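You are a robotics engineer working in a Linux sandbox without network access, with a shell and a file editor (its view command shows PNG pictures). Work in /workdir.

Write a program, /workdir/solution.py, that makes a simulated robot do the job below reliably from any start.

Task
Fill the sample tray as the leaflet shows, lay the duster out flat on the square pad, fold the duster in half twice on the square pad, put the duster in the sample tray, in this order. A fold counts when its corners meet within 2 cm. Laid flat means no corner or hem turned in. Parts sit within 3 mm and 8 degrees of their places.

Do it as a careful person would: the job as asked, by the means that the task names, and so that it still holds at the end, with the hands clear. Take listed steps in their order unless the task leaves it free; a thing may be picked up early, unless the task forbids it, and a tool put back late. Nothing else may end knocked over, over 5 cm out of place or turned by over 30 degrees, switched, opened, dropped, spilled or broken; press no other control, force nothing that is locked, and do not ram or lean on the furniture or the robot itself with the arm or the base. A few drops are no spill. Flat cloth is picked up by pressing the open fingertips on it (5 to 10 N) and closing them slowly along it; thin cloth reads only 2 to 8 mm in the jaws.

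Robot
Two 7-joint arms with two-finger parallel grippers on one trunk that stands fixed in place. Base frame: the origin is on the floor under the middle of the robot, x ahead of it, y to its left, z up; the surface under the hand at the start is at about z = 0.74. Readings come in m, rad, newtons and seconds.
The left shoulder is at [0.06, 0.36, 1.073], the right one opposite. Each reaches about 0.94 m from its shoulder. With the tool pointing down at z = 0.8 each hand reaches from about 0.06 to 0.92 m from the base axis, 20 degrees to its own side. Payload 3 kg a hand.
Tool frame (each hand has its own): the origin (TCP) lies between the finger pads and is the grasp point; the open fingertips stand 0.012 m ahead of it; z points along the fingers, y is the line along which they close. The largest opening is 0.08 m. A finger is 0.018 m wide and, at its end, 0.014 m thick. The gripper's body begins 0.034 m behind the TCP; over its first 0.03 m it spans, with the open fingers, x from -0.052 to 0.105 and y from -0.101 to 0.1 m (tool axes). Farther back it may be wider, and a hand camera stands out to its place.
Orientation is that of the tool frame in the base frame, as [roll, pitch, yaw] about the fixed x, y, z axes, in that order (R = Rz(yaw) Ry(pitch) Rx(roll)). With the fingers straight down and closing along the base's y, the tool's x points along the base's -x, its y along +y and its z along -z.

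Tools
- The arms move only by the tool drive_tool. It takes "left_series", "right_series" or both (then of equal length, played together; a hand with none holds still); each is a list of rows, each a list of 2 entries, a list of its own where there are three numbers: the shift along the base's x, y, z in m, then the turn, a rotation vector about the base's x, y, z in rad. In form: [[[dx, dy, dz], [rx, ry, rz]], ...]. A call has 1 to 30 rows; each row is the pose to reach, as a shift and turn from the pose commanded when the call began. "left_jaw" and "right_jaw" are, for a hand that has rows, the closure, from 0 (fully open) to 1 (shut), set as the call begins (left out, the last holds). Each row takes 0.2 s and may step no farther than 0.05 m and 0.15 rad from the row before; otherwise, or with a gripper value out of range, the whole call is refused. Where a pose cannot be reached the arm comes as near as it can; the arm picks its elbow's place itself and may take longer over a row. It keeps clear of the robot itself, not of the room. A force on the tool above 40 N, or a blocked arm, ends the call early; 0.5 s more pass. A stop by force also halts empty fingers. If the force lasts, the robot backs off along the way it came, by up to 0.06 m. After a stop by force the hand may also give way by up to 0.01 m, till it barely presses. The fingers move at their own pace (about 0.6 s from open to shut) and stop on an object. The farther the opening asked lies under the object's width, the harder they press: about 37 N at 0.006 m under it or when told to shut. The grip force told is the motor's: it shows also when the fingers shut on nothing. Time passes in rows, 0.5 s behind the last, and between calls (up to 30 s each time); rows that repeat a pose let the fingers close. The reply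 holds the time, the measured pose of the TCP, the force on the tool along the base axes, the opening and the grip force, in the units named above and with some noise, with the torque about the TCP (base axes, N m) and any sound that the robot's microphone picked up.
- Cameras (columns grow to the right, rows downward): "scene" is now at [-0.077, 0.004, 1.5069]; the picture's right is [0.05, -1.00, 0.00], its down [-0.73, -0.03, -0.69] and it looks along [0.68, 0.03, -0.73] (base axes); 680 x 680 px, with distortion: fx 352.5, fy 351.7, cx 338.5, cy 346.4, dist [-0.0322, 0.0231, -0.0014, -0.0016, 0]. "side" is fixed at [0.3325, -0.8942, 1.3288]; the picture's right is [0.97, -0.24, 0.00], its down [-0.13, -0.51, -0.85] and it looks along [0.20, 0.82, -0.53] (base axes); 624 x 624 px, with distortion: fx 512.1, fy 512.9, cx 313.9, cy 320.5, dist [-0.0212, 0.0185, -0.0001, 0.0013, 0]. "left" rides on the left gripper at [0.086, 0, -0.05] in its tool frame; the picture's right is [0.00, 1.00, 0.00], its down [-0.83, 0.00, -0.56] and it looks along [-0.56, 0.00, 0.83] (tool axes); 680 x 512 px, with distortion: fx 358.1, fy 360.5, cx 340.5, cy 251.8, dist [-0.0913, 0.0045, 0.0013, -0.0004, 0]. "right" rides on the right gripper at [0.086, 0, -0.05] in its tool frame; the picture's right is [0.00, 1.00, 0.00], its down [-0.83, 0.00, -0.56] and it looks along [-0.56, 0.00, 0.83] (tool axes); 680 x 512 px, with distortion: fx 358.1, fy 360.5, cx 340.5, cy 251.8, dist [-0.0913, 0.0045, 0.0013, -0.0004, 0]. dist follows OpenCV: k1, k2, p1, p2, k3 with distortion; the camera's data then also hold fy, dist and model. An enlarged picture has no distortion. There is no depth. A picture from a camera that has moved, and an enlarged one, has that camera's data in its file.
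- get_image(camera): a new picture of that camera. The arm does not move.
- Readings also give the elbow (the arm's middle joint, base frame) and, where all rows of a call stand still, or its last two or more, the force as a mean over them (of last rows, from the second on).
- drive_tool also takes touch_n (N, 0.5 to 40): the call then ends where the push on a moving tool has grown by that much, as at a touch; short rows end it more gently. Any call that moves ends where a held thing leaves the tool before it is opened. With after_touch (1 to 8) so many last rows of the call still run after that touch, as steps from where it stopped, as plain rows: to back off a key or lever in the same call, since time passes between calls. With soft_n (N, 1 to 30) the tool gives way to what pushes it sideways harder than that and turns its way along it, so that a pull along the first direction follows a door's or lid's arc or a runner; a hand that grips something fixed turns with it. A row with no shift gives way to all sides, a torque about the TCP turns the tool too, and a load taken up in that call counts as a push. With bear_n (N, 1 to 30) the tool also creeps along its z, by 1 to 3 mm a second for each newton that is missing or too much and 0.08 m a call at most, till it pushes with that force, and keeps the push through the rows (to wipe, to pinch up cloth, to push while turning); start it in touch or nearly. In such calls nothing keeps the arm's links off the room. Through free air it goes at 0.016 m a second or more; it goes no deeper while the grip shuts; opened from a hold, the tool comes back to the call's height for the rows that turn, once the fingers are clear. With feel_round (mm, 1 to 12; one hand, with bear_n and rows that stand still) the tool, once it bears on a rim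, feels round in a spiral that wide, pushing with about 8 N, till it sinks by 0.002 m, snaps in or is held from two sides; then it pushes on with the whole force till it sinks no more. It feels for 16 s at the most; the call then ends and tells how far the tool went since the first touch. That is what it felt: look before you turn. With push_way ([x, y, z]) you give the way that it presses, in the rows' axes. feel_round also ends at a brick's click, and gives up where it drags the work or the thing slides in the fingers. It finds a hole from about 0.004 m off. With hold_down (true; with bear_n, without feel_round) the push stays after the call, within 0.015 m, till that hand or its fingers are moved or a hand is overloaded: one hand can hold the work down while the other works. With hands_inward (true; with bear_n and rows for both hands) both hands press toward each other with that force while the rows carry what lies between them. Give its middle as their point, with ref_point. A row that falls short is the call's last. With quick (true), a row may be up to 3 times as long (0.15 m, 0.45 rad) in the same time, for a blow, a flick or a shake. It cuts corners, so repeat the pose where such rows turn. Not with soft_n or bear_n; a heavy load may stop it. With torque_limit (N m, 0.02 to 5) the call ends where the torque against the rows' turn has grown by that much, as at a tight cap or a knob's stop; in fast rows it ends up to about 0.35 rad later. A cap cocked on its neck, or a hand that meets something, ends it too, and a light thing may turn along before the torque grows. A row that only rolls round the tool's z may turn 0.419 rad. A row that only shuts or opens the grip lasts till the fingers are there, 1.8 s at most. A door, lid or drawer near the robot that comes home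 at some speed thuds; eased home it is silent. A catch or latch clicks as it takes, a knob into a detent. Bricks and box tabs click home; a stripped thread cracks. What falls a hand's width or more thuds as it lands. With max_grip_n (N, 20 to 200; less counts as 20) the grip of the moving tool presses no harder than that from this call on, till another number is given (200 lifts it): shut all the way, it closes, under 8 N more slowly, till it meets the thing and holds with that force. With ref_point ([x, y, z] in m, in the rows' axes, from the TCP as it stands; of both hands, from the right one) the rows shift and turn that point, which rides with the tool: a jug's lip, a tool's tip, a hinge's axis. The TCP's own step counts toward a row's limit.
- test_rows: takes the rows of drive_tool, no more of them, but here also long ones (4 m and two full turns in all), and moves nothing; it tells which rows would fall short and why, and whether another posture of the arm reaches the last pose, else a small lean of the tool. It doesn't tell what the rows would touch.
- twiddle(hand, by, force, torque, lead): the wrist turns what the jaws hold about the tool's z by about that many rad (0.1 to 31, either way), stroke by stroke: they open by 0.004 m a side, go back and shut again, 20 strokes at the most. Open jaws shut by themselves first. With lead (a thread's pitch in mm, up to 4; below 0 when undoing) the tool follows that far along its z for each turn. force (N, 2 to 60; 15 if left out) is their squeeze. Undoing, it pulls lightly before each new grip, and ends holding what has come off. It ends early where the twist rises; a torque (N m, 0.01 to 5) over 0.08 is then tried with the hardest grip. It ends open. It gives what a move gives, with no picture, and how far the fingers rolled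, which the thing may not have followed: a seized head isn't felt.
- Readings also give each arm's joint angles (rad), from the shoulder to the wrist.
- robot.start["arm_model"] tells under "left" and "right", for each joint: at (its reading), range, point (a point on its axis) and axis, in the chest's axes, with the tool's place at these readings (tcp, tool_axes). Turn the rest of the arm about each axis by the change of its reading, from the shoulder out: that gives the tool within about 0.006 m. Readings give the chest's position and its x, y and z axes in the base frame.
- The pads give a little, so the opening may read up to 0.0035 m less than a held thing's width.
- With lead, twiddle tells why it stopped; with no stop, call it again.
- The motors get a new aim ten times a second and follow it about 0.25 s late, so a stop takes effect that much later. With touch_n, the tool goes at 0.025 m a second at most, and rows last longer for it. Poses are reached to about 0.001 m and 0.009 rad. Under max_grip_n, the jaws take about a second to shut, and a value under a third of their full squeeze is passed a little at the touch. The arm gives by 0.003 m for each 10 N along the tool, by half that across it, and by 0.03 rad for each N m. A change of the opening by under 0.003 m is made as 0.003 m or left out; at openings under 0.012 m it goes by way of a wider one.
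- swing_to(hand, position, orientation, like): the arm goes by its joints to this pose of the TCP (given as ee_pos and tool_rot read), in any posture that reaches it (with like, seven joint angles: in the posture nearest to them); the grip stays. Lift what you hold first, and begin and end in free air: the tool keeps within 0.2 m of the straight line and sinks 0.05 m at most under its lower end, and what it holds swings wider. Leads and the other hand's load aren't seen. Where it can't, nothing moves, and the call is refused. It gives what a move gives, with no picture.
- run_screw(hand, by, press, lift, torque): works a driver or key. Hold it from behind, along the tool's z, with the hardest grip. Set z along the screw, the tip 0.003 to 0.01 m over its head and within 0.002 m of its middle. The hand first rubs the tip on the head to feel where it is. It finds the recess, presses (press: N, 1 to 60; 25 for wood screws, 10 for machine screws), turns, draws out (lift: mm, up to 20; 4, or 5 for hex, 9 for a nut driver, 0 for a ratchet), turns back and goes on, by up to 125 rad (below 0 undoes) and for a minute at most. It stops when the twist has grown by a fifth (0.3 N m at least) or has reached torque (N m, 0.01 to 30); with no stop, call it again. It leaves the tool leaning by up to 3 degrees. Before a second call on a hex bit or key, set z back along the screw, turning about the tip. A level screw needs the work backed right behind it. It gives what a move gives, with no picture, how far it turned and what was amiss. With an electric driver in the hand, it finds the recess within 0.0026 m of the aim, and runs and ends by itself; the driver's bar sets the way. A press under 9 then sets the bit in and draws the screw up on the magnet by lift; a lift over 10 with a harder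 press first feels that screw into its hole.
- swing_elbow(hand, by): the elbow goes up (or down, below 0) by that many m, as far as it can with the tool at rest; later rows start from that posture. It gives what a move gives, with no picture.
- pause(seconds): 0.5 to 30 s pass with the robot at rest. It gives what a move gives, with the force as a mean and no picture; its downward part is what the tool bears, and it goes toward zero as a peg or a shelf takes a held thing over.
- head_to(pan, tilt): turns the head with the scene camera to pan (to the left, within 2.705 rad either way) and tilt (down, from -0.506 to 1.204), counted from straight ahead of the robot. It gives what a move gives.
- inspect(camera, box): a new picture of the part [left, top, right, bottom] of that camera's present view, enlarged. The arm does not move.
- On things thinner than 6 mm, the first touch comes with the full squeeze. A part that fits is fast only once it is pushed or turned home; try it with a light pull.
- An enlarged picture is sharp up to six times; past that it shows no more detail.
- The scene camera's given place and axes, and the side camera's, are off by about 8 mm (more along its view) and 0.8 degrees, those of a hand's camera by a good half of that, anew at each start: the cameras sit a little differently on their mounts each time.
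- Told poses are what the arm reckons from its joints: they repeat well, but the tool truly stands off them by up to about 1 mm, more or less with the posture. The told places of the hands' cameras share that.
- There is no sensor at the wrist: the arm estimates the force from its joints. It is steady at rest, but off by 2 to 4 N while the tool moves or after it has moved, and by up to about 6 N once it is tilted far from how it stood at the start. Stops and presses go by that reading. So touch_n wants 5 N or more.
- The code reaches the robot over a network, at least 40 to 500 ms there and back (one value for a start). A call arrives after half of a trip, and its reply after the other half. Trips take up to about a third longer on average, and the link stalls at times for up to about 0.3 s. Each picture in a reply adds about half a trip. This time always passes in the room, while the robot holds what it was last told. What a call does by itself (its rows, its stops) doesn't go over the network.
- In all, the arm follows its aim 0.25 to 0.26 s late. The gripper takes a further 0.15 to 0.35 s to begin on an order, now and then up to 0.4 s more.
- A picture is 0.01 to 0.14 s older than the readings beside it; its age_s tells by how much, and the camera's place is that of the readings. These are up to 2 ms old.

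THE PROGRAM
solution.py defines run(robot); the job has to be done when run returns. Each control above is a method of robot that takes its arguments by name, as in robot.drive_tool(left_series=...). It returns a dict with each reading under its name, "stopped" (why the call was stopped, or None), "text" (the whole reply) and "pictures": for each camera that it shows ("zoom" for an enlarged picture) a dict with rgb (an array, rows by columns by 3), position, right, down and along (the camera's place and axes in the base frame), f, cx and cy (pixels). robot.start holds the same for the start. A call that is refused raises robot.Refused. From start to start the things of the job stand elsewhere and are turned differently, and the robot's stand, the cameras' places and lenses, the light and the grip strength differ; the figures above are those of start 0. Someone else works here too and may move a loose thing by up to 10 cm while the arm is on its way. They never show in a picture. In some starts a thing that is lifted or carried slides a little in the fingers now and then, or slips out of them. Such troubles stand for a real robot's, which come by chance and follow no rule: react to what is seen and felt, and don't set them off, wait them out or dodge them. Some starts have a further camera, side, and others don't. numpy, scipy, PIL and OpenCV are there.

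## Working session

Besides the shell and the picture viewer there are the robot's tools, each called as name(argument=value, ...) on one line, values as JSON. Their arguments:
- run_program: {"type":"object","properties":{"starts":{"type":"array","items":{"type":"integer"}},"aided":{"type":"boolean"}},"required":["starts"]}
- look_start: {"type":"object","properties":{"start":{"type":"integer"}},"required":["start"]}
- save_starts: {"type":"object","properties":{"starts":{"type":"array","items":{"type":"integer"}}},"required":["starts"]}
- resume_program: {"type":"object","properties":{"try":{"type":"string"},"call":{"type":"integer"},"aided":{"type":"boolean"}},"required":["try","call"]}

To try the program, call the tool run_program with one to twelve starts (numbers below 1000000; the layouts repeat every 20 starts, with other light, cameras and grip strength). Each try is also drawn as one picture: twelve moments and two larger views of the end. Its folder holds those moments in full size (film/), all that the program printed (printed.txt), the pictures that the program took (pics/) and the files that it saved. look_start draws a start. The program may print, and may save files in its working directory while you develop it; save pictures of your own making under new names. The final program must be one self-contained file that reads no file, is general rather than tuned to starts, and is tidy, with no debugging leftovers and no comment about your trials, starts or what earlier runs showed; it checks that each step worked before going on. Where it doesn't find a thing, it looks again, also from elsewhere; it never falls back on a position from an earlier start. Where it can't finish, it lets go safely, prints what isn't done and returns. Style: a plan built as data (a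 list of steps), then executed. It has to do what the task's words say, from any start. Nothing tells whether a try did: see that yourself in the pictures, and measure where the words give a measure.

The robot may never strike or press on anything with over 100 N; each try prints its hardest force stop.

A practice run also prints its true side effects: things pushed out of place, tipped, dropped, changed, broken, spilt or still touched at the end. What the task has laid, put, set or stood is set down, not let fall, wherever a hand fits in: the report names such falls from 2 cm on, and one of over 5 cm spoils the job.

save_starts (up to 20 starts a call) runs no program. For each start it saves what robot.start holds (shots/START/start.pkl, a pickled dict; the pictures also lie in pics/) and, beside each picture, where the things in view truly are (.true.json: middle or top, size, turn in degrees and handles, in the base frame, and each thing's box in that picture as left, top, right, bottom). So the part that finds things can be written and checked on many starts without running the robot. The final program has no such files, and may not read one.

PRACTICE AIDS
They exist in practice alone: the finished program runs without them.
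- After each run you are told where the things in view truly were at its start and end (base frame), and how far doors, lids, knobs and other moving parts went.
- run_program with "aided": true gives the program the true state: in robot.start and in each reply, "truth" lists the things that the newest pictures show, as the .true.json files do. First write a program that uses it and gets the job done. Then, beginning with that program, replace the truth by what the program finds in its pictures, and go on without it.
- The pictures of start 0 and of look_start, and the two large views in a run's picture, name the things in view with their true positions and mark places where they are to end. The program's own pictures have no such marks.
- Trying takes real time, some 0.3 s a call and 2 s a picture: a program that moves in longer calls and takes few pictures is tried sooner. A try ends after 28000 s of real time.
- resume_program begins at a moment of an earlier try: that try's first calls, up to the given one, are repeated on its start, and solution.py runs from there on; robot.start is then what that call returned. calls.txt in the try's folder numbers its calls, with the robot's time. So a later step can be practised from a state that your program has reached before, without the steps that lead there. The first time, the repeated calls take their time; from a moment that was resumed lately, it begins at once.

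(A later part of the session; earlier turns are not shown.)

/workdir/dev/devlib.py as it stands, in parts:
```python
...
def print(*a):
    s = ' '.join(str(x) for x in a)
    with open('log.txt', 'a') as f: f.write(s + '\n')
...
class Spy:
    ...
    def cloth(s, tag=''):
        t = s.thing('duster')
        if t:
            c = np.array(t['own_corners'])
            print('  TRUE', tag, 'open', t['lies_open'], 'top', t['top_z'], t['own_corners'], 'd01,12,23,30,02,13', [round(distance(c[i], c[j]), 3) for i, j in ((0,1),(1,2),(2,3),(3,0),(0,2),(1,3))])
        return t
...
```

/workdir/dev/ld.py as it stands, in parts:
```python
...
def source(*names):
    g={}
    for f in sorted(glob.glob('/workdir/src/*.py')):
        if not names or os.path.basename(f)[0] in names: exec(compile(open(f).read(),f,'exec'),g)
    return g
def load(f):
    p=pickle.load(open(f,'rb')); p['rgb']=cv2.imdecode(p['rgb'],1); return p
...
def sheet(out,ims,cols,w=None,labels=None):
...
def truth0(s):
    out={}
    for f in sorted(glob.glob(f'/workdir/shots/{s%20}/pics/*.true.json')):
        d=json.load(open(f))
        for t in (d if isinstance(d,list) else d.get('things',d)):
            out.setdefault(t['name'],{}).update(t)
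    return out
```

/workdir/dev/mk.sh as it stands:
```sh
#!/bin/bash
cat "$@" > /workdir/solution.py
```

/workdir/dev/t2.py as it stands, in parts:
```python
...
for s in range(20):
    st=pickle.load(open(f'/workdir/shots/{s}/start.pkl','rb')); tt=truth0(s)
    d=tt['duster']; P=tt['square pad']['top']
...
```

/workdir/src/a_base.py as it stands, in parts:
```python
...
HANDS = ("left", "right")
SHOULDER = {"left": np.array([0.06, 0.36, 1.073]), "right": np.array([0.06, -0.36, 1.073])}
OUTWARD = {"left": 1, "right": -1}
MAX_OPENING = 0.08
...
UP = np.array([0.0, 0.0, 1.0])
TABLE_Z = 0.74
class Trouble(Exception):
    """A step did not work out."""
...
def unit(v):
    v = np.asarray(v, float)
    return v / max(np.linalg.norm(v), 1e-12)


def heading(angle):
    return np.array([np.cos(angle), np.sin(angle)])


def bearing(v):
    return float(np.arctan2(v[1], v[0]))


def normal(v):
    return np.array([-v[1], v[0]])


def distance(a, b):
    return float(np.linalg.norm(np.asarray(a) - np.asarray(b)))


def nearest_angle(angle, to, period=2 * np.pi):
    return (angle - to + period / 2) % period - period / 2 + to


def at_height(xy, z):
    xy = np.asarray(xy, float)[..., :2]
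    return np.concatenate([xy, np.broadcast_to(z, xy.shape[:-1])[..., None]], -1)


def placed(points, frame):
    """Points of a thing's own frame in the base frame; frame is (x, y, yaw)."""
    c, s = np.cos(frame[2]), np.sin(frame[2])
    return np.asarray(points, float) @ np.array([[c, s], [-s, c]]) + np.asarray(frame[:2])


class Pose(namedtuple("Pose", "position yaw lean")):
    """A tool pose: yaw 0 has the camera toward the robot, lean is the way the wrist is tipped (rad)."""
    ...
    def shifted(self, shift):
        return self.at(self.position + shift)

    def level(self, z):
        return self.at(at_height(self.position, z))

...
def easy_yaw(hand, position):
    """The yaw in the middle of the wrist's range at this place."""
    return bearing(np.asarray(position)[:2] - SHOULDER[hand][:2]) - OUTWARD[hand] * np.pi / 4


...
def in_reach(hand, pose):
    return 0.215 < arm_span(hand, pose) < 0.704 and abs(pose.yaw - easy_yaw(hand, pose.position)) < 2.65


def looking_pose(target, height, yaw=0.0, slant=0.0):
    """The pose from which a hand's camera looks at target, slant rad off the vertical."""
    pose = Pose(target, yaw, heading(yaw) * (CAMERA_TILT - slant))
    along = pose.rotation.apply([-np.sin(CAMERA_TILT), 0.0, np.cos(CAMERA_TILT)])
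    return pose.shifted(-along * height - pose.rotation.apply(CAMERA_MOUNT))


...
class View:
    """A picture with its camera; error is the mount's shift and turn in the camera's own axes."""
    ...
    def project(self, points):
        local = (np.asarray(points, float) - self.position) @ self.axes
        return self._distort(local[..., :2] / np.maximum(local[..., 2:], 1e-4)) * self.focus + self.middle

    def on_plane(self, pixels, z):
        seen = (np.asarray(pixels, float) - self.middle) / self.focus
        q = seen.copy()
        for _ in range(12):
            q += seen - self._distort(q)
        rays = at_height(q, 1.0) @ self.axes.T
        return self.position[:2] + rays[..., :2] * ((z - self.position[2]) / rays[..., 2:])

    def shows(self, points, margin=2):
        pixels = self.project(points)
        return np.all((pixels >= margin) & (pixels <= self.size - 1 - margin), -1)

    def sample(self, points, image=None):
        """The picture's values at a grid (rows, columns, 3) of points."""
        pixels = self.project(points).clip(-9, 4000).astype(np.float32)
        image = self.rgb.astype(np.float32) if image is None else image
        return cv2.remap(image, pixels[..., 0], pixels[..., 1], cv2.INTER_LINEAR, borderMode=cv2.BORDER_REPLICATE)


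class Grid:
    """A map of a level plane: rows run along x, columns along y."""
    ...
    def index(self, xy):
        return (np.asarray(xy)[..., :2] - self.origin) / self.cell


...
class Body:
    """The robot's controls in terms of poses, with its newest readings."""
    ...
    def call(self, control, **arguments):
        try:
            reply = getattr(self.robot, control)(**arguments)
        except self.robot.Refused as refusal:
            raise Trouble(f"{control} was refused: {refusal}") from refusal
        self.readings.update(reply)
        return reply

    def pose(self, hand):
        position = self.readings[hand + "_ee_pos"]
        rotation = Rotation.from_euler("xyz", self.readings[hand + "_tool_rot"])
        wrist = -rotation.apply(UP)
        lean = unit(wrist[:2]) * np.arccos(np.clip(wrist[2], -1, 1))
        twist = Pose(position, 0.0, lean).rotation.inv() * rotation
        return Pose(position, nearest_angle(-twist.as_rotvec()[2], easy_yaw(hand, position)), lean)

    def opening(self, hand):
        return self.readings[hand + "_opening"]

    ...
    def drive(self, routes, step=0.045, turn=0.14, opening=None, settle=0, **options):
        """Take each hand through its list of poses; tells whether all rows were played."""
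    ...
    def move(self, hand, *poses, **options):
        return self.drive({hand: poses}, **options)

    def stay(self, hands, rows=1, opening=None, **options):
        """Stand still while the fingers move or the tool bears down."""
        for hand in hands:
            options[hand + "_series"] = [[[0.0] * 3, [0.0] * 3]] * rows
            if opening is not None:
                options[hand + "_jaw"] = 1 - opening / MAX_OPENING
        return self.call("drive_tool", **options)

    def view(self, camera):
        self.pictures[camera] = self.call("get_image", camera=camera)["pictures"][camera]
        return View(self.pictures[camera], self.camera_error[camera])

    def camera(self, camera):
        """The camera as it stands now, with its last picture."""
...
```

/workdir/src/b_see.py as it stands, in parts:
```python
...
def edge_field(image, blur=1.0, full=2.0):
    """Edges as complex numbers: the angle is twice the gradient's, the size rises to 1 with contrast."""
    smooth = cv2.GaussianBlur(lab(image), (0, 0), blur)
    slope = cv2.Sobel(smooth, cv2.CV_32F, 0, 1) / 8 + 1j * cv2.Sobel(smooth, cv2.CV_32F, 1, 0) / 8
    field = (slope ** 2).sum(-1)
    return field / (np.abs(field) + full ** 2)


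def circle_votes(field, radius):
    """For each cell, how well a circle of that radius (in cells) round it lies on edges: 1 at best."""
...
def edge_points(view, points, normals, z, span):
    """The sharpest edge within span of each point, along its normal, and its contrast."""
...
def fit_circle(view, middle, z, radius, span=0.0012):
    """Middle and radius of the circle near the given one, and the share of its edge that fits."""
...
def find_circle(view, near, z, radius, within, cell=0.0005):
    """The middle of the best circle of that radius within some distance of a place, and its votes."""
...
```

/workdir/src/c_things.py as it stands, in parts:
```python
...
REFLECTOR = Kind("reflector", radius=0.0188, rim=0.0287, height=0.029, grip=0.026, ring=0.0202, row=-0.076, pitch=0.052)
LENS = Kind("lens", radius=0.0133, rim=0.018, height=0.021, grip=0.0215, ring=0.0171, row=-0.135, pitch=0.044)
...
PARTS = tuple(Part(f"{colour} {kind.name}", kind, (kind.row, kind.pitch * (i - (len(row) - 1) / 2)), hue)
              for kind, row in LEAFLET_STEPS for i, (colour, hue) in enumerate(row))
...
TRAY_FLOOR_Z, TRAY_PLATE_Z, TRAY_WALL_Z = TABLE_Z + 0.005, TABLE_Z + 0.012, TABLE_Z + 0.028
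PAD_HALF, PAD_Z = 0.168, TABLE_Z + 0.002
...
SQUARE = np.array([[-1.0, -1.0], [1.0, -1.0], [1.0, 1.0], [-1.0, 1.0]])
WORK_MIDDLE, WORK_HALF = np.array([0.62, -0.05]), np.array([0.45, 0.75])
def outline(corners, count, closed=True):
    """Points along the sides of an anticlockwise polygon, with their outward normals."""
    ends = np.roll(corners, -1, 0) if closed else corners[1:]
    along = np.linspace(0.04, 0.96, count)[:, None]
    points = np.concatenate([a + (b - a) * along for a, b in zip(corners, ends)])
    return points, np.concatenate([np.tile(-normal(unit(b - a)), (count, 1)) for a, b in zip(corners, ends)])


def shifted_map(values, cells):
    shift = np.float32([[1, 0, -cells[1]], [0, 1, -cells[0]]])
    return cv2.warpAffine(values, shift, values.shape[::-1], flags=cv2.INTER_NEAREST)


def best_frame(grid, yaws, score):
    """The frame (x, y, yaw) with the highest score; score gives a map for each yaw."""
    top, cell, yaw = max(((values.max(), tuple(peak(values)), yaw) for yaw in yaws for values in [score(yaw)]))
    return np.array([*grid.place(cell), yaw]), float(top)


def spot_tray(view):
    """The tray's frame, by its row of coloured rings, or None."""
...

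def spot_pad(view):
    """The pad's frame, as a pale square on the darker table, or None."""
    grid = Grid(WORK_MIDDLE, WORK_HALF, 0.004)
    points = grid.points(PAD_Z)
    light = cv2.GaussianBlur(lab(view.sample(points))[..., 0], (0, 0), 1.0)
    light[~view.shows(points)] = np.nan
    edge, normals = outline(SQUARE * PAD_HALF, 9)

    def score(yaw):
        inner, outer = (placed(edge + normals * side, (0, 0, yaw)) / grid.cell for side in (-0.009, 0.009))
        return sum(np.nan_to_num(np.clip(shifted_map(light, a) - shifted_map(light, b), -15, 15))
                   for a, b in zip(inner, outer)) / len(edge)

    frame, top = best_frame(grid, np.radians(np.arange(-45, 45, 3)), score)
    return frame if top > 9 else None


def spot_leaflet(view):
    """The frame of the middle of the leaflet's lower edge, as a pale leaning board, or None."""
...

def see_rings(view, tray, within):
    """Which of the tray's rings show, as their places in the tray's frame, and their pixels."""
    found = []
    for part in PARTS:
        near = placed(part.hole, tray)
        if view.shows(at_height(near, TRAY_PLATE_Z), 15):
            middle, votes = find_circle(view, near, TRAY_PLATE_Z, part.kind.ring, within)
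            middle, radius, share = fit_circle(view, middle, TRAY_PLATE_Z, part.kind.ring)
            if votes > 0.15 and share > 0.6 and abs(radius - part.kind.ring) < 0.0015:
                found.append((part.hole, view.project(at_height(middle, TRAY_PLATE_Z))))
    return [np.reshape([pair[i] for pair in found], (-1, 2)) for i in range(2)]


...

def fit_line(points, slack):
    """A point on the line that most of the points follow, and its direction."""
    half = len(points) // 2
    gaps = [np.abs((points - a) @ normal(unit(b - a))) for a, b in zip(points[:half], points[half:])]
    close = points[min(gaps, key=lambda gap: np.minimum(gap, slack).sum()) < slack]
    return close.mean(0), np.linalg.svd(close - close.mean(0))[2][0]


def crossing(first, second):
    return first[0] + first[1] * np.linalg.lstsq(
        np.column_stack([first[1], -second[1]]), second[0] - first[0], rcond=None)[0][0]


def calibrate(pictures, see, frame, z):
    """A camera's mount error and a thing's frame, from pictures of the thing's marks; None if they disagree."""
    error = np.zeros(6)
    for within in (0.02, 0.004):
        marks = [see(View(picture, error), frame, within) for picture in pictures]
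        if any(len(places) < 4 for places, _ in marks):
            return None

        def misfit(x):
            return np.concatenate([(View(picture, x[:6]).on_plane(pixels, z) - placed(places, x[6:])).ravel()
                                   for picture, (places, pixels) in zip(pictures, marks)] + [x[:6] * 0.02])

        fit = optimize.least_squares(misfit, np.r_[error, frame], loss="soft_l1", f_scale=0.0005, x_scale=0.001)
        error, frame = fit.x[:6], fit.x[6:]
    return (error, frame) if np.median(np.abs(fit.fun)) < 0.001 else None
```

View /workdir/view/a.png

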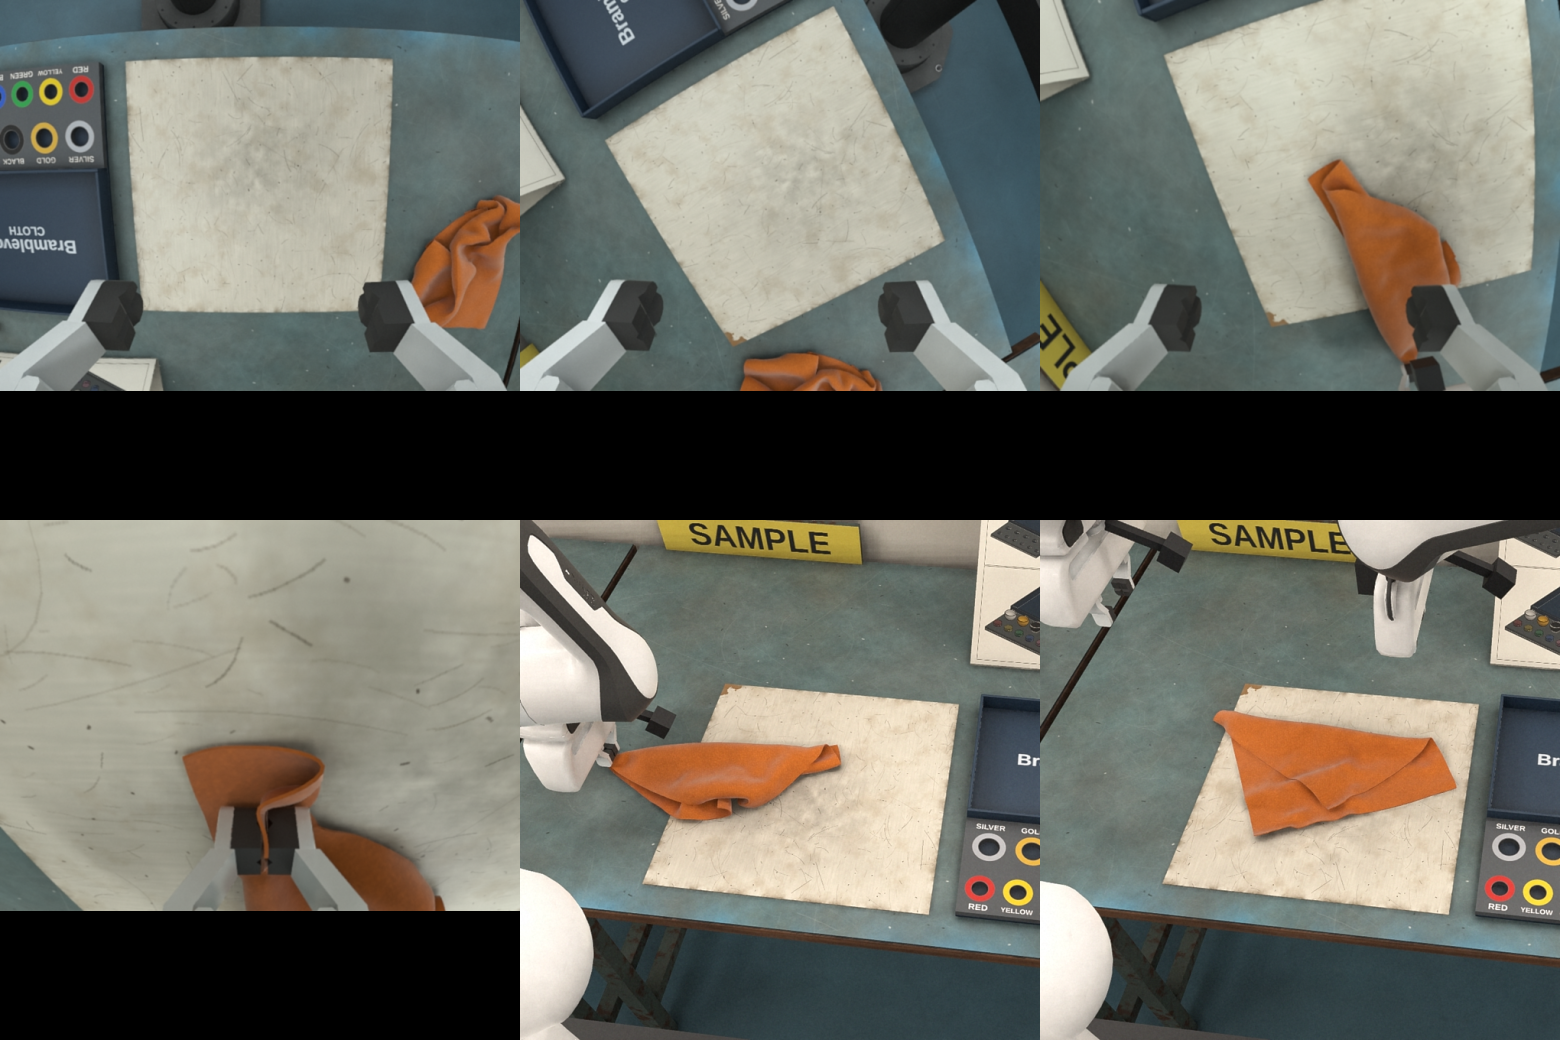

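```bash
cd /workdir && python - <<'EOF'
import re
s=open('src/c_things.py').read()
s=s.replace('''def spot_pad(view):
    """The pad's frame, as a pale square on the darker table, or None."""
    grid = Grid(WORK_MIDDLE, WORK_HALF, 0.004)
''','''def match_rings(view, near):
    """The tray's frame within about 0.12 m of a guess, by the pattern of its rings, or None."""
    grid = Grid(near, 0.26, 0.0015)
    points = grid.points(TRAY_PLATE_Z)
    field = edge_field(view.sample(points)) * view.shows(points)
    votes = {kind: cv2.GaussianBlur(circle_votes(field, kind.ring / grid.cell).clip(0, 0.5), (0, 0), 1.0)
             for kind in (REFLECTOR, LENS)}

    def score(yaw):
        return sum(shifted_map(votes[part.kind], placed(part.hole, (0, 0, yaw)) / grid.cell)
                   for part in PARTS) / len(PARTS)

    frame, top = best_frame(grid, near[2] + np.radians(np.arange(-24, 24.1, 1.0)), score)
    return frame if top > 0.17 else None


def spot_pad(view, middle=WORK_MIDDLE, half=WORK_HALF):
    """The pad's frame, as a pale square on the darker table, or None."""
    grid = Grid(middle, half, 0.004)
''')
a=s.index('def see_rings'); b=s.index('def fit_line')
s=s[:a]+'''def see_rings(view, near):
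    """The tray's rings that show, as their places in the tray's frame and their pixels."""
    tray, places, pixels = match_rings(view, near), [], []
    for part in PARTS if tray is not None else ():
        middle = placed(part.hole, tray)
        if view.shows(at_height(middle, TRAY_PLATE_Z), 15):
            middle, votes = find_circle(view, middle, TRAY_PLATE_Z, part.kind.ring, 0.005)
            middle, radius, share = fit_circle(view, middle, TRAY_PLATE_Z, part.kind.ring)
            if votes > 0.15 and share > 0.6 and abs(radius - part.kind.ring) < 0.0015:
                places.append(part.hole)
                pixels.append(view.project(at_height(middle, TRAY_PLATE_Z)))
    return np.array(places), np.array(pixels)


def see_pad_corners(view, near):
    """The pad's corners, as their places in the pad's frame and their pixels."""
    pad = spot_pad(view, near, 0.33)
    if pad is None:
        return [], []
    corners = placed(SQUARE * PAD_HALF, pad)
    for span in (0.014, 0.005):
        lines = []
        for a, b in zip(corners, np.roll(corners, -1, 0)):
            points, normals = outline(np.array([a, b]), 60, closed=False)
            edge, contrast = edge_points(view, points, normals, PAD_Z, span)
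            edge = edge[(contrast > 12) & view.shows(at_height(edge, PAD_Z), 4)]
            if len(edge) < 15:
                return [], []
            lines.append(fit_line(edge, 0.001))
        corners = np.array([crossing(lines[i - 1], lines[i]) for i in range(4)])
    return SQUARE * PAD_HALF, view.project(at_height(corners, PAD_Z))


'''+s[b:]
a=s.index('def calibrate')
s=s[:a]+'''def calibrate(sightings, frame, z):
    """A camera's mount error and a thing's frame, from (picture, places, pixels) of its marks, or None."""
    def misfit(x):
        return np.concatenate([(View(picture, x[:6]).on_plane(pixels, z) - placed(places, x[6:])).ravel()
                               for picture, places, pixels in sightings] + [x[:6] * 0.02])

    fit = optimize.least_squares(misfit, np.r_[np.zeros(6), frame], loss="soft_l1", f_scale=0.0005, x_scale=0.001)
    return (fit.x[:6], fit.x[6:]) if np.percentile(np.abs(fit.fun), 80) < 0.001 else None


'''
open('src/c_things.py','w').write(s)
s=open('src/a_base.py').read()
s=s.replace('''def looking_pose(''','''def eased(hand, pose, axis=None, most=0.7):
    """The pose, leaned as little as it takes to come within reach (only along axis, if given), or None."""
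    way = unit(SHOULDER[hand][:2] - pose.position[:2]) if axis is None else axis
    leaned = (Pose(pose.position, pose.yaw, pose.lean + way * amount * sign)
              for amount in np.arange(0, most + 0.01, 0.05) for sign in (1, -1))
    return next((option for option in leaned if in_reach(hand, option)), None)


def looking_pose(''')
s=s.replace('''        pixels = self.project(points)
        return np.all((pixels >= margin) & (pixels <= self.size - 1 - margin), -1)
''','''        pixels = self.project(points)
        return np.all((pixels >= margin) & (pixels <= self.size - 1 - margin), -1)
''')
open('src/a_base.py','w').write(s)
EOF
cd dev && cat > t1.py <<'EOF'
from ld import *
import json,time
g=source('a','b','c'); globals().update(g)
R='/workdir/runs/005_start'
for s in (0,3,5,7,9,11,13,18):
    p=load(f'{R}{s}/p003.pkl'); v=View(p); t0=time.time()
    tr,pd=spot_tray(v),spot_pad(v)
    tt=truth0(s)
    P=np.array(tt['square pad']['top'][:2]); T=P+[0,-0.335]
    S=[(p,*see_rings(View(p),tr)) for p in [load(f'{R}{s}/p{n:03d}.pkl') for n in (5,7,9)]]
    r=calibrate(S,tr,TRAY_PLATE_Z); print(s,[len(x[1]) for x in S],round(time.time()-t0,1))
    if r: e,f=r; print('    R',e,f-[*T,0]); pickle.dump((e,f),open(f'calR{s}.pkl','wb'))
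    S=[(p,*see_pad_corners(View(p),pd)) for p in [load(f'{R}{s}/p{n:03d}.pkl') for n in (25,27,29)]]; print([len(x[1]) for x in S],round(time.time()-t0,1))
    r=calibrate([x for x in S if len(x[1])],pd,PAD_Z)
    if r: e,f=r; print('    L',e,f-[*P,0]); pickle.dump((e,f),open(f'calL{s}.pkl','wb'))
EOF
python t1.py
```

```text
0 [11, 11, 11] 2.2
    R [ 0.0032 -0.0001  0.0053 -0.0104 -0.0025  0.007 ] [ 0.0012 -0.0003 -0.0059]
[4, 4, 4] 2.7
    L [ 0.0045  0.0012  0.0076  0.0006 -0.0032 -0.0017] [0.0003 0.0001 0.0031]
3 [11, 11, 11] 2.1
    R [ 0.0053 -0.0011 -0.0032 -0.0048  0.0095 -0.0056] [ 0.0006 -0.0009  0.0029]
[4, 4, 4] 2.8
    L [-0.0007 -0.001  -0.0026 -0.0021 -0.002   0.0038] [ 0.0001  0.0004 -0.0028]
5 [11, 11, 11] 1.6
    R [-0.0009  0.0011  0.0005 -0.004   0.0021 -0.0105] [-0.0004 -0.0014  0.0004]
[4, 4, 4] 2.1
    L [-0.0035  0.001   0.0023 -0.0012  0.0074  0.0009] [-0.0006  0.0002 -0.003 ]
7 [11, 11, 11] 2.0
    R [-0.0028  0.0032  0.0101  0.002   0.0018 -0.0014] [ 0.0008 -0.0005  0.0047]
[4, 4, 4] 2.5
    L [ 0.0001  0.001   0.0023 -0.0009  0.0104  0.0006] [ 0.0002 -0.      0.0041]
9 [11, 11, 11] 1.7
    R [0.0056 0.0013 0.0008 0.0013 0.0047 0.0032] [ 0.0009  0.0005 -0.0039]
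[4, 4, 4] 2.3
    L [ 0.0031 -0.0035  0.0033  0.0016  0.0017  0.0003] [ 0.0003  0.0003 -0.0061]
11 [11, 11, 11] 1.8
    R [-0.0011 -0.0009  0.0085 -0.0141  0.0053  0.0159] [-0.0014 -0.0029 -0.0176]
[4, 4, 4] 2.4
    L [-0.0012 -0.0001 -0.0006  0.0095  0.0019 -0.0016] [ 0.0002  0.0006 -0.0062]
13 [11, 11, 11] 1.8
    R [-0.0052  0.0037  0.0036  0.0079 -0.0059  0.0018] [-0.0009  0.0001  0.0035]
[4, 4, 4] 2.5
    L [ 0.0011  0.0057 -0.0053  0.002  -0.0027  0.0009] [ 0.0008  0.0001 -0.0063]
18 [11, 11, 11] 1.7
    R [0.0001 0.0023 0.0006 0.0014 0.0035 0.0014] [-0.0012  0.0007 -0.0004]
[4, 4, 4] 2.2
    L [ 0.0021 -0.0005  0.0009  0.0056  0.001  -0.0027] [0.0009 0.0008 0.0004]
```

```bash
cd /workdir && cat > src/d_survey.py <<'EOF'
# ---------------------------------------------------------------- getting one's bearings

class Job:
    """The robot and what it has found out so far."""

    def __init__(self, robot):
        self.body = Body(robot)
        self.tray = self.pad = self.leaflet = None


def rise(job, hands, z):
    """Lift those of the hands that are under z straight up."""
    low = {hand: [job.body.pose(hand).level(z)] for hand in hands if job.body.pose(hand).position[2] < z - 0.005}
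    if low:
        job.body.drive(low)


def resting_pose(hand):
    position = [0.38, OUTWARD[hand] * 0.60, 1.03]
    return Pose(position, -OUTWARD[hand] * 0.7)


def park(job, *hands):
    away = [hand for hand in hands if distance(job.body.pose(hand).position, resting_pose(hand).position) > 0.02]
    if away:
        rise(job, away, 0.87)
        job.body.drive({hand: [resting_pose(hand)] for hand in away}, opening=MAX_OPENING)


def look_from(job, hand, pose):
    pose = eased(hand, pose)
    if pose is None or not job.body.move(hand, pose, opening=MAX_OPENING):
        raise Trouble(f"the {hand} camera cannot get to its viewpoint")
    return job.body.view(hand)


def find_furniture(job):
    """Find the tray, the pad and the leaflet roughly, with the head's camera."""
    park(job, *HANDS)
    for pan, tilt in ((0.0, 0.87), (-0.3, 0.8), (0.3, 0.8), (0.0, 1.0)):
        job.body.call("head_to", pan=pan, tilt=tilt)
        view = job.body.view("scene")
        found = spot_tray(view), spot_pad(view), spot_leaflet(view)
        if all(frame is not None for frame in found):
            job.tray, job.pad, job.leaflet = found
            return
    raise Trouble("the tray, the pad and the leaflet are not all in sight")


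def sight_marks(job, hand, see, frame, z, viewpoints):
    """Look at a thing from several sides, which tells both its frame and how the hand's camera sits."""
    sightings = []
    for target, height, yaw, slant in viewpoints:
        view = look_from(job, hand, looking_pose(at_height(placed(target, frame), z), height, yaw, slant))
        places, pixels = see(view, frame)
        if len(places) >= 4:
            sightings.append((view.picture, places, pixels))
    fit = calibrate(sightings, frame, z) if len(sightings) >= 3 else None
    if fit is None:
        raise Trouble(f"the views of the {hand} camera do not agree")
    job.body.camera_error[hand] = fit[0]
    return fit[1]


def measure_pad(job):
    park(job, "right")
    job.pad = sight_marks(job, "left", see_pad_corners, job.pad, PAD_Z, (
        ((0.0, 0.12), 0.38, 0.9, 0.15), ((0.05, 0.0), 0.38, 0.0, 0.15),
        ((-0.08, -0.03), 0.36, -1.5, 0.15), ((0.10, -0.03), 0.36, -1.5, 0.15)))


def measure_tray(job):
    park(job, "left")
    job.tray = sight_marks(job, "right", see_rings, job.tray, TRAY_PLATE_Z, (
        ((-0.105, 0.0), 0.25, -1.1, 0.2), ((-0.09, 0.06), 0.22, 0.0, 0.25), ((-0.09, -0.07), 0.22, 0.0, 0.25),
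        ((-0.09, 0.0), 0.22, 1.5, 0.25)))


EOF
cat > src/f_shape.py <<'EOF'
# ---------------------------------------------------------------- seeing the duster

DUSTER_SIDE = 0.28
DUSTER_HUE = np.radians(54)
CLOTH_Z = TABLE_Z + 0.004
FINGERS_ROW, FINGERS_GAP = 0.70, (0.30, 0.68)
Corner = namedtuple("Corner", "place inward clean index")
Edge = namedtuple("Edge", "start end")


def orange_patch(view, grid, z):
    """The largest patch of the duster's colour on a grid, holes filled."""
    points = grid.points(z)
    colour = lab(cv2.GaussianBlur(view.sample(points), (0, 0), 0.8))
    chroma = (colour[..., 1] + 1j * colour[..., 2]) * np.exp(-1j * DUSTER_HUE)
    mask = (chroma.real - 2 * np.abs(chroma.imag) > 15) & view.shows(points)
    labels, count = ndimage.label(ndimage.binary_opening(ndimage.binary_closing(mask), iterations=2))
    if count == 0:
        return mask & False
    return ndimage.binary_fill_holes(labels == 1 + np.argmax(np.bincount(labels.ravel())[1:]))


def clear_of_fingers(view, points, margin=6):
    """Which points a hand's camera shows beside its own open fingers."""
    column, row = np.moveaxis(view.project(points) / view.size, -1, 0)
    return view.shows(points, margin) & ((row < FINGERS_ROW) | ((column > FINGERS_GAP[0]) & (column < FINGERS_GAP[1])))


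class Shape:
    """The duster's outline seen from above: points anticlockwise, a step apart."""

    STEP = 0.002

    def __init__(self, mask, grid):
        self.area = float(mask.sum()) * grid.cell ** 2
        self.middle = grid.place(np.argwhere(mask).mean(0))
        contour = max(cv2.findContours(np.uint8(mask), cv2.RETR_EXTERNAL, cv2.CHAIN_APPROX_NONE)[0], key=len)
        points = grid.place(ndimage.gaussian_filter1d(contour[:, 0, ::-1].astype(float), 1.5, axis=0, mode="wrap"))
        if cv2.contourArea(np.float32(points), oriented=True) < 0:
            points = points[::-1]
        points = np.vstack([points, points[:1]])
        run = np.r_[0, np.cumsum(np.linalg.norm(np.diff(points, axis=0), axis=1))]
        even = np.arange(0, run[-1], self.STEP)
        self.points = np.column_stack([np.interp(even, run, points[:, i]) for i in range(2)])
        self.corners = self._corners()

    def stretch(self, index, first, last):
        """The outline's points from first to last m on from an index (back, if below 0)."""
        steps = np.arange(round(abs(first) / self.STEP), round(abs(last) / self.STEP) + 1) * int(np.sign(last))
        return self.points[(index + steps) % len(self.points)]

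    def inward(self, index):
        return normal(unit(self.stretch(index, 0, 0.012)[-1] - self.stretch(index, 0, -0.012)[-1]))

    def _corners(self):
        """The outline's tips; clean is 1 for a sharp right angle between straight sides."""
        ahead, behind = ((np.roll(self.points, k, 0) - self.points) @ [1, 1j] for k in (-12, 12))
        angle = np.angle(behind / ahead) % (2 * np.pi)
        corners = []
        for index in np.flatnonzero((angle < 2.3) & (angle == ndimage.minimum_filter1d(angle, 21, mode="wrap"))):
            sides = [self.stretch(index, 0.008, way * 0.045) for way in (1, -1)]
            lines = [(side.mean(0), unit(side[len(side) // 2:].mean(0) - side[:len(side) // 2].mean(0)))
                     for side in sides]
            wobble = max(np.std(side @ normal(line[1])) for side, line in zip(sides, lines))
            blunt = distance(crossing(*lines), self.points[index])
            askew = np.arcsin(np.clip(lines[0][1] @ lines[1][1], -1, 1))
            clean = np.exp(-(askew / 0.35) ** 2 - (blunt / 0.008) ** 2 - (wobble / 0.0025) ** 2)
            place = crossing(*lines) if blunt < 0.006 else self.points[index]
            corners.append(Corner(place, unit(lines[0][1] + lines[1][1]), float(clean), int(index)))
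        return corners

    def straight_from(self, corner, way, slack=0.012):
        """The far end of the straight stretch of outline that leaves a corner, and its index."""
        side = self.stretch(corner.index, 0, way * 1.1 * DUSTER_SIDE) - corner.place
        reach = np.linalg.norm(side, axis=1)
        first = heading(bearing(corner.inward) - way * np.pi / 4)
        good = [i for i in range(10, len(side)) if reach[i] < DUSTER_SIDE + 0.01 and unit(side[i]) @ first > 0.9
                and np.abs(side[:i] @ normal(unit(side[i]))).max() < slack]
        last = max(good, key=lambda i: reach[i], default=10)
        return corner.place + side[last], (corner.index + way * last) % len(self.points)

    def farthest_from(self, place):
        return int(np.argmax(np.linalg.norm(self.points - place[:2], axis=1)))


def duster_shape(view, near, half=0.36, z=CLOTH_Z, cell=0.001):
    grid = Grid(near, half, cell)
    mask = orange_patch(view, grid, z)
    return Shape(mask, grid) if mask.sum() * cell ** 2 > 0.0012 else None


EOF
cat > src/g_cloth.py <<'EOF'
# ---------------------------------------------------------------- handling the duster

PINCH_OPENING = 0.035
PINCH_FORCE = 7
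PINCH_Z = TABLE_Z + 0.019
HOVER_Z = TABLE_Z + 0.075


def other(hand):
    return HANDS[hand == "left"]


def spot_duster(job):
    """Where the duster lies, roughly, by the head's camera."""
    park(job, *HANDS)
    for pan in (0.0, 0.45, -0.45):
        job.body.call("head_to", pan=pan, tilt=0.87)
        shape = duster_shape(job.body.view("scene"), WORK_MIDDLE + [0, 0.2], WORK_HALF, cell=0.003)
        if shape and shape.area > 0.006:
            return shape.middle
    raise Trouble("the duster is not in sight")


def look_at_duster(job, near):
    """The duster's whole outline, seen from above by the left camera."""
    for attempt in range(4):
        rise(job, HANDS, 0.86)
        yaw = -np.pi / 2 + 0.5 * (attempt % 2)
        pose = eased("left", looking_pose(at_height(near + heading(yaw) * 0.07, TABLE_Z), 0.45, yaw, 0.15))
        aside = eased("right", Pose([job.pad[0] - 0.08, min(job.pad[1], near[1]) - 0.42, 0.95], np.pi / 2))
        if pose and job.body.drive({"left": [pose], "right": [aside]}, opening=MAX_OPENING):
            view = job.body.view("left")
            shape = duster_shape(view, near)
            if shape and shape.area > 0.006:
                if clear_of_fingers(view, at_height(shape.points, CLOTH_Z)).all():
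                    return shape
                near = (shape.points.min(0) + shape.points.max(0)) / 2
                continue
        near = spot_duster(job)
    raise Trouble("the duster cannot be seen whole")


def pinch_pose(hand, place, closing, like=None):
    """A pose over place whose fingers close along a direction, both tips level; None if out of reach."""
    like = easy_yaw(hand, place) if like is None else like
    yaw = nearest_angle(bearing(closing) + np.pi / 2, like, np.pi)
    return eased(hand, Pose(at_height(place, PINCH_Z), yaw), heading(yaw), most=0.4)


def holds(job, hand):
    return 0.0008 < job.body.opening(hand) < 0.025


def pinch(job, poses, opening=PINCH_OPENING):
    """Press the open fingertips on the cloth and close them along it."""
    body = job.body
    rise(job, poses, HOVER_Z)
    body.drive({hand: [pose.level(HOVER_Z)] for hand, pose in poses.items()}, opening=opening)
    body.drive({hand: [pose.level(PINCH_Z + 0.012), pose] for hand, pose in poses.items()}, step=0.025)
    body.stay(poses, 4, bear_n=PINCH_FORCE)
    body.stay(poses, 2, opening=0.0, bear_n=PINCH_FORCE)
    body.drive({hand: [body.pose(hand).shifted(UP * 0.03)] for hand in poses}, step=0.015, opening=0.0)
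    if not all(holds(job, hand) for hand in poses):
        raise Trouble("the pinch took no cloth")


def carry(job, routes, step=0.03, settle=0):
    """Move the hands that hold the cloth, leaning them where the reach asks for it."""
    routes = {hand: [eased(hand, pose) or pose for pose in poses] for hand, poses in routes.items()}
    if not job.body.drive(routes, step=step, settle=settle) or not all(holds(job, hand) for hand in routes):
        raise Trouble("the duster slipped or the hands were stopped")


def let_go(job, hands):
    job.body.stay(hands, 2, opening=PINCH_OPENING)
    rise(job, hands, HOVER_Z)


def in_line(middle, along, span, z, lean=0.0):
    """Poses for both hands, span apart along a direction that runs from the right hand to the left."""
    yaw = nearest_angle(bearing(along), np.pi / 2)
    return {hand: Pose(at_height(middle + along * OUTWARD[hand] * span / 2, z),
                       yaw - np.pi * (hand == "left"), along * OUTWARD[hand] * lean) for hand in HANDS}


def hand_span(job):
    return distance(*(job.body.pose(hand).position for hand in HANDS))


def pull_taut(job, most):
    """Draw the hands apart till the cloth between them is taut."""
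    poses = {hand: job.body.pose(hand) for hand in HANDS}
    along = unit(poses["left"].position - poses["right"].position)
    more = (most - hand_span(job)) / 2
    if more > 0.002:
        job.body.drive({hand: [pose.shifted(along * OUTWARD[hand] * more)] for hand, pose in poses.items()},
                       step=0.005, touch_n=5)
    return hand_span(job) - 0.008


def lift_and_trail(job, shape):
    """Hang the duster from one hand and lay it down in a trail, whose tip is a corner."""
    corner = max(shape.corners, key=lambda c: c.clean, default=None)
    options = []
    if corner and corner.clean > 0.3:
        end, index = max((shape.straight_from(corner, way, 0.006) for way in (1, -1)),
                         key=lambda found: distance(found[0], corner.place))
        steps = min(max(distance(end, corner.place) - 0.015, 0.015), 0.09) / shape.STEP
        way = np.sign(nearest_angle(index - corner.index, 0, len(shape.points)))
        options.append(int(corner.index + way * steps) % len(shape.points))
    options += list(np.argsort(-np.linalg.norm(shape.points - shape.middle, axis=1))[::10])
    poses = (pinch_pose("left", shape.points[i] + shape.inward(i) * 0.014, shape.inward(i)) for i in options)
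    pose = next((pose for pose in poses if pose), None)
    if pose is None:
        raise Trouble("the duster is out of reach")
    pinch(job, {"left": pose})
    x, y = np.clip(job.pad[0] - 0.05, 0.43, 0.52), job.pad[1]
    yaw = nearest_angle(-np.pi / 2, pose.yaw)
    carry(job, {"left": [Pose(at_height((pose.position[:2] + shape.middle) / 2, 0.95), pose.yaw),
                         Pose(at_height(shape.middle, 1.15), pose.yaw), Pose([x, y - 0.12, 1.15], yaw)]},
          step=0.04, settle=3)
    carry(job, {"left": [Pose([x, y - 0.10, 1.11], yaw), Pose([x, y + 0.20, 0.81], yaw),
                         Pose([x, y + 0.27, 0.785], yaw)]})


def spread_across(job):
    """Take the trail's tip too, stretch the duster between the hands and lay it down toward the back."""
    held = job.body.pose("left").position[:2]
    view = look_from(job, "right", looking_pose(at_height(held - [0, 0.27], TABLE_Z), 0.30, np.pi / 2, 0.35))
    shape = duster_shape(view, held - [0, 0.2], 0.25)
    if shape is None:
        raise Trouble("the duster's trail is not in sight")
    index = shape.farthest_from(held)
    tip = shape.points[index]
    inward = unit(shape.points[np.linalg.norm(shape.points - tip, axis=1) < 0.04].mean(0) - tip)
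    pose = pinch_pose("right", tip + inward * 0.02, normal(inward), np.pi / 2)
    if pose is None:
        raise Trouble("the trail's tip is out of reach")
    pinch(job, {"right": pose})
    span = distance(held, pose.position[:2]) - 0.02
    x, y, across = max(job.pad[0] - 0.19, 0.34), job.pad[1] + 0.03, np.array([0.0, 1.0])
    carry(job, {hand: [job.body.pose(hand).level(0.87), pose]
                for hand, pose in in_line(np.array([x, y]), across, span, 1.02).items()})
    span = pull_taut(job, 0.40)
    job.body.robot.cloth('taut')
    legs = [in_line(np.array([x + ahead, y]), across, span, z) for ahead, z in ((0, 1.01), (0.24, 0.78), (0.28, 0.77))]
    carry(job, {hand: [leg[hand] for leg in legs] for hand in HANDS})
    let_go(job, HANDS)
    return np.array([x + 0.17, y])


def best_edge(shape):
    """Pinch poses for both hands on the longest straight edge that starts at a clean corner, or None."""
    options = []
    for corner in (corner for corner in shape.corners if corner.clean > 0.25):
        for way in (1, -1):
            end, _ = shape.straight_from(corner, way)
            length, along = distance(end, corner.place), unit(end - corner.place)
            inward = normal(along) * way
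            partner = max((c.clean for c in shape.corners if distance(c.place, end) < 0.02), default=0)
            places = sorted((corner.place + along * 0.016, end - along * 0.016), key=lambda place: -place[1])
            poses = {hand: pinch_pose(hand, place + inward * 0.028, inward, -OUTWARD[hand] * np.pi / 2)
                     for hand, place in zip(HANDS, places)}
            if length > 0.17 and abs(along[1]) > 0.4 and all(poses.values()):
                options.append((length + 0.1 * (corner.clean + partner), poses, inward))
    return max(options, key=lambda option: option[0])[1:] if options else None


def lay_out(job, poses, inward):
    """Lift the duster by an edge and draw it down onto the pad, the free edge first."""
    pinch(job, poses)
    back = np.array([np.sign(inward[0]), 0.0])
    across, span = np.array([0.0, 1.0]), hand_span(job)
    start = job.pad[:2] + back * 0.18
    start[0] = max(start[0], 0.33)
    middle = np.mean([pose.position[:2] for pose in poses.values()], 0)
    along = unit(poses["left"].position[:2] - poses["right"].position[:2])
    legs = [in_line(middle + inward * 0.1, along, span, 0.92), in_line(start, across, span, 1.04)]
    carry(job, {hand: [leg[hand] for leg in legs] for hand in HANDS}, settle=2)
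    span = min(pull_taut(job, DUSTER_SIDE - 0.03) + 0.004, DUSTER_SIDE - 0.032)
    job.body.robot.cloth('hung')
    legs = [in_line(start, across, span, 1.015), in_line(job.pad[:2] - back * 0.085, across, span, 0.785),
            in_line(job.pad[:2] - back * 0.118, across, span, 0.775),
            in_line(job.pad[:2] - back * 0.112, across, span, PINCH_Z)]
    carry(job, {hand: [leg[hand] for leg in legs] for hand in HANDS})
    job.body.robot.cloth('laid')
    job.body.stay(HANDS, 3, bear_n=4)
    job.body.stay(HANDS, 3, opening=PINCH_OPENING, bear_n=4)
    rise(job, HANDS, HOVER_Z)


EOF
cat > dev/e5.py <<'EOF'
@dev
def run(robot):
    job=Job(robot); b=job.body
    find_furniture(job); near=spot_duster(job); measure_tray(job); measure_pad(job)
    print('frames',job.tray,job.pad,job.leaflet,b.camera_error)
    for i in range(4):
        shape=look_at_duster(job,near); robot.cloth(f'look{i}')
        print('  SHAPE',round(shape.area/0.28**2,2),[(c.place,round(c.clean,2)) for c in shape.corners])
        if shape.area>0.93*0.28**2 and i>1: break
        try:
            edge=best_edge(shape)
            if edge: print('LAY',edge); lay_out(job,*edge); near=job.pad[:2]
            else: print('TRAIL'); lift_and_trail(job,shape); robot.cloth('kite'); near=spread_across(job)
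        except Trouble as t:
            print('TROUBLE',t); let_go(job,HANDS); near=spot_duster(job)
    else: look_at_duster(job,near); robot.cloth('end')
EOF
dev/mk.sh src/*.py dev/devlib.py dev/e5.py && python -c "import solution" && cd dev && cat > t3.py <<'EOF'
from ld import *
g=source(); globals().update(g)
def draw(v,sh,near,half=0.25,px=420):
    G=Grid(near,half,2*half/px); im=np.ascontiguousarray(np.clip(v.sample(G.points(CLOTH_Z)),0,255).astype(np.uint8))
    P=lambda xy: tuple(int(a) for a in G.index(xy)[::-1])
    if sh:
        for p in sh.points[::3]: cv2.circle(im,P(p),0,(0,0,255),-1)
        for c in sh.corners:
            cv2.circle(im,P(c.place),int(2+6*c.clean),(0,255,0) if c.clean>0.25 else (255,255,255),1)
    return im,P
if __name__=='__main__':
    ims=[]
    for s in range(20):
        st=pickle.load(open(f'/workdir/shots/{s}/start.pkl','rb')); d=truth0(s)['duster']
        v=View(st['pictures']['left']); sh=duster_shape(v,np.array(d['centre'][:2]))
        im,P=draw(v,sh,d['centre'],0.17,300)
        for c in d['own_corners']: cv2.drawMarker(im,P(np.array(c)),(255,0,255),0,6)
        ims.append(im[::-1,::-1])
    sheet('a.png',ims,5,None,list(range(20)))
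EOF
python t3.py
```

```text
(no output)
```

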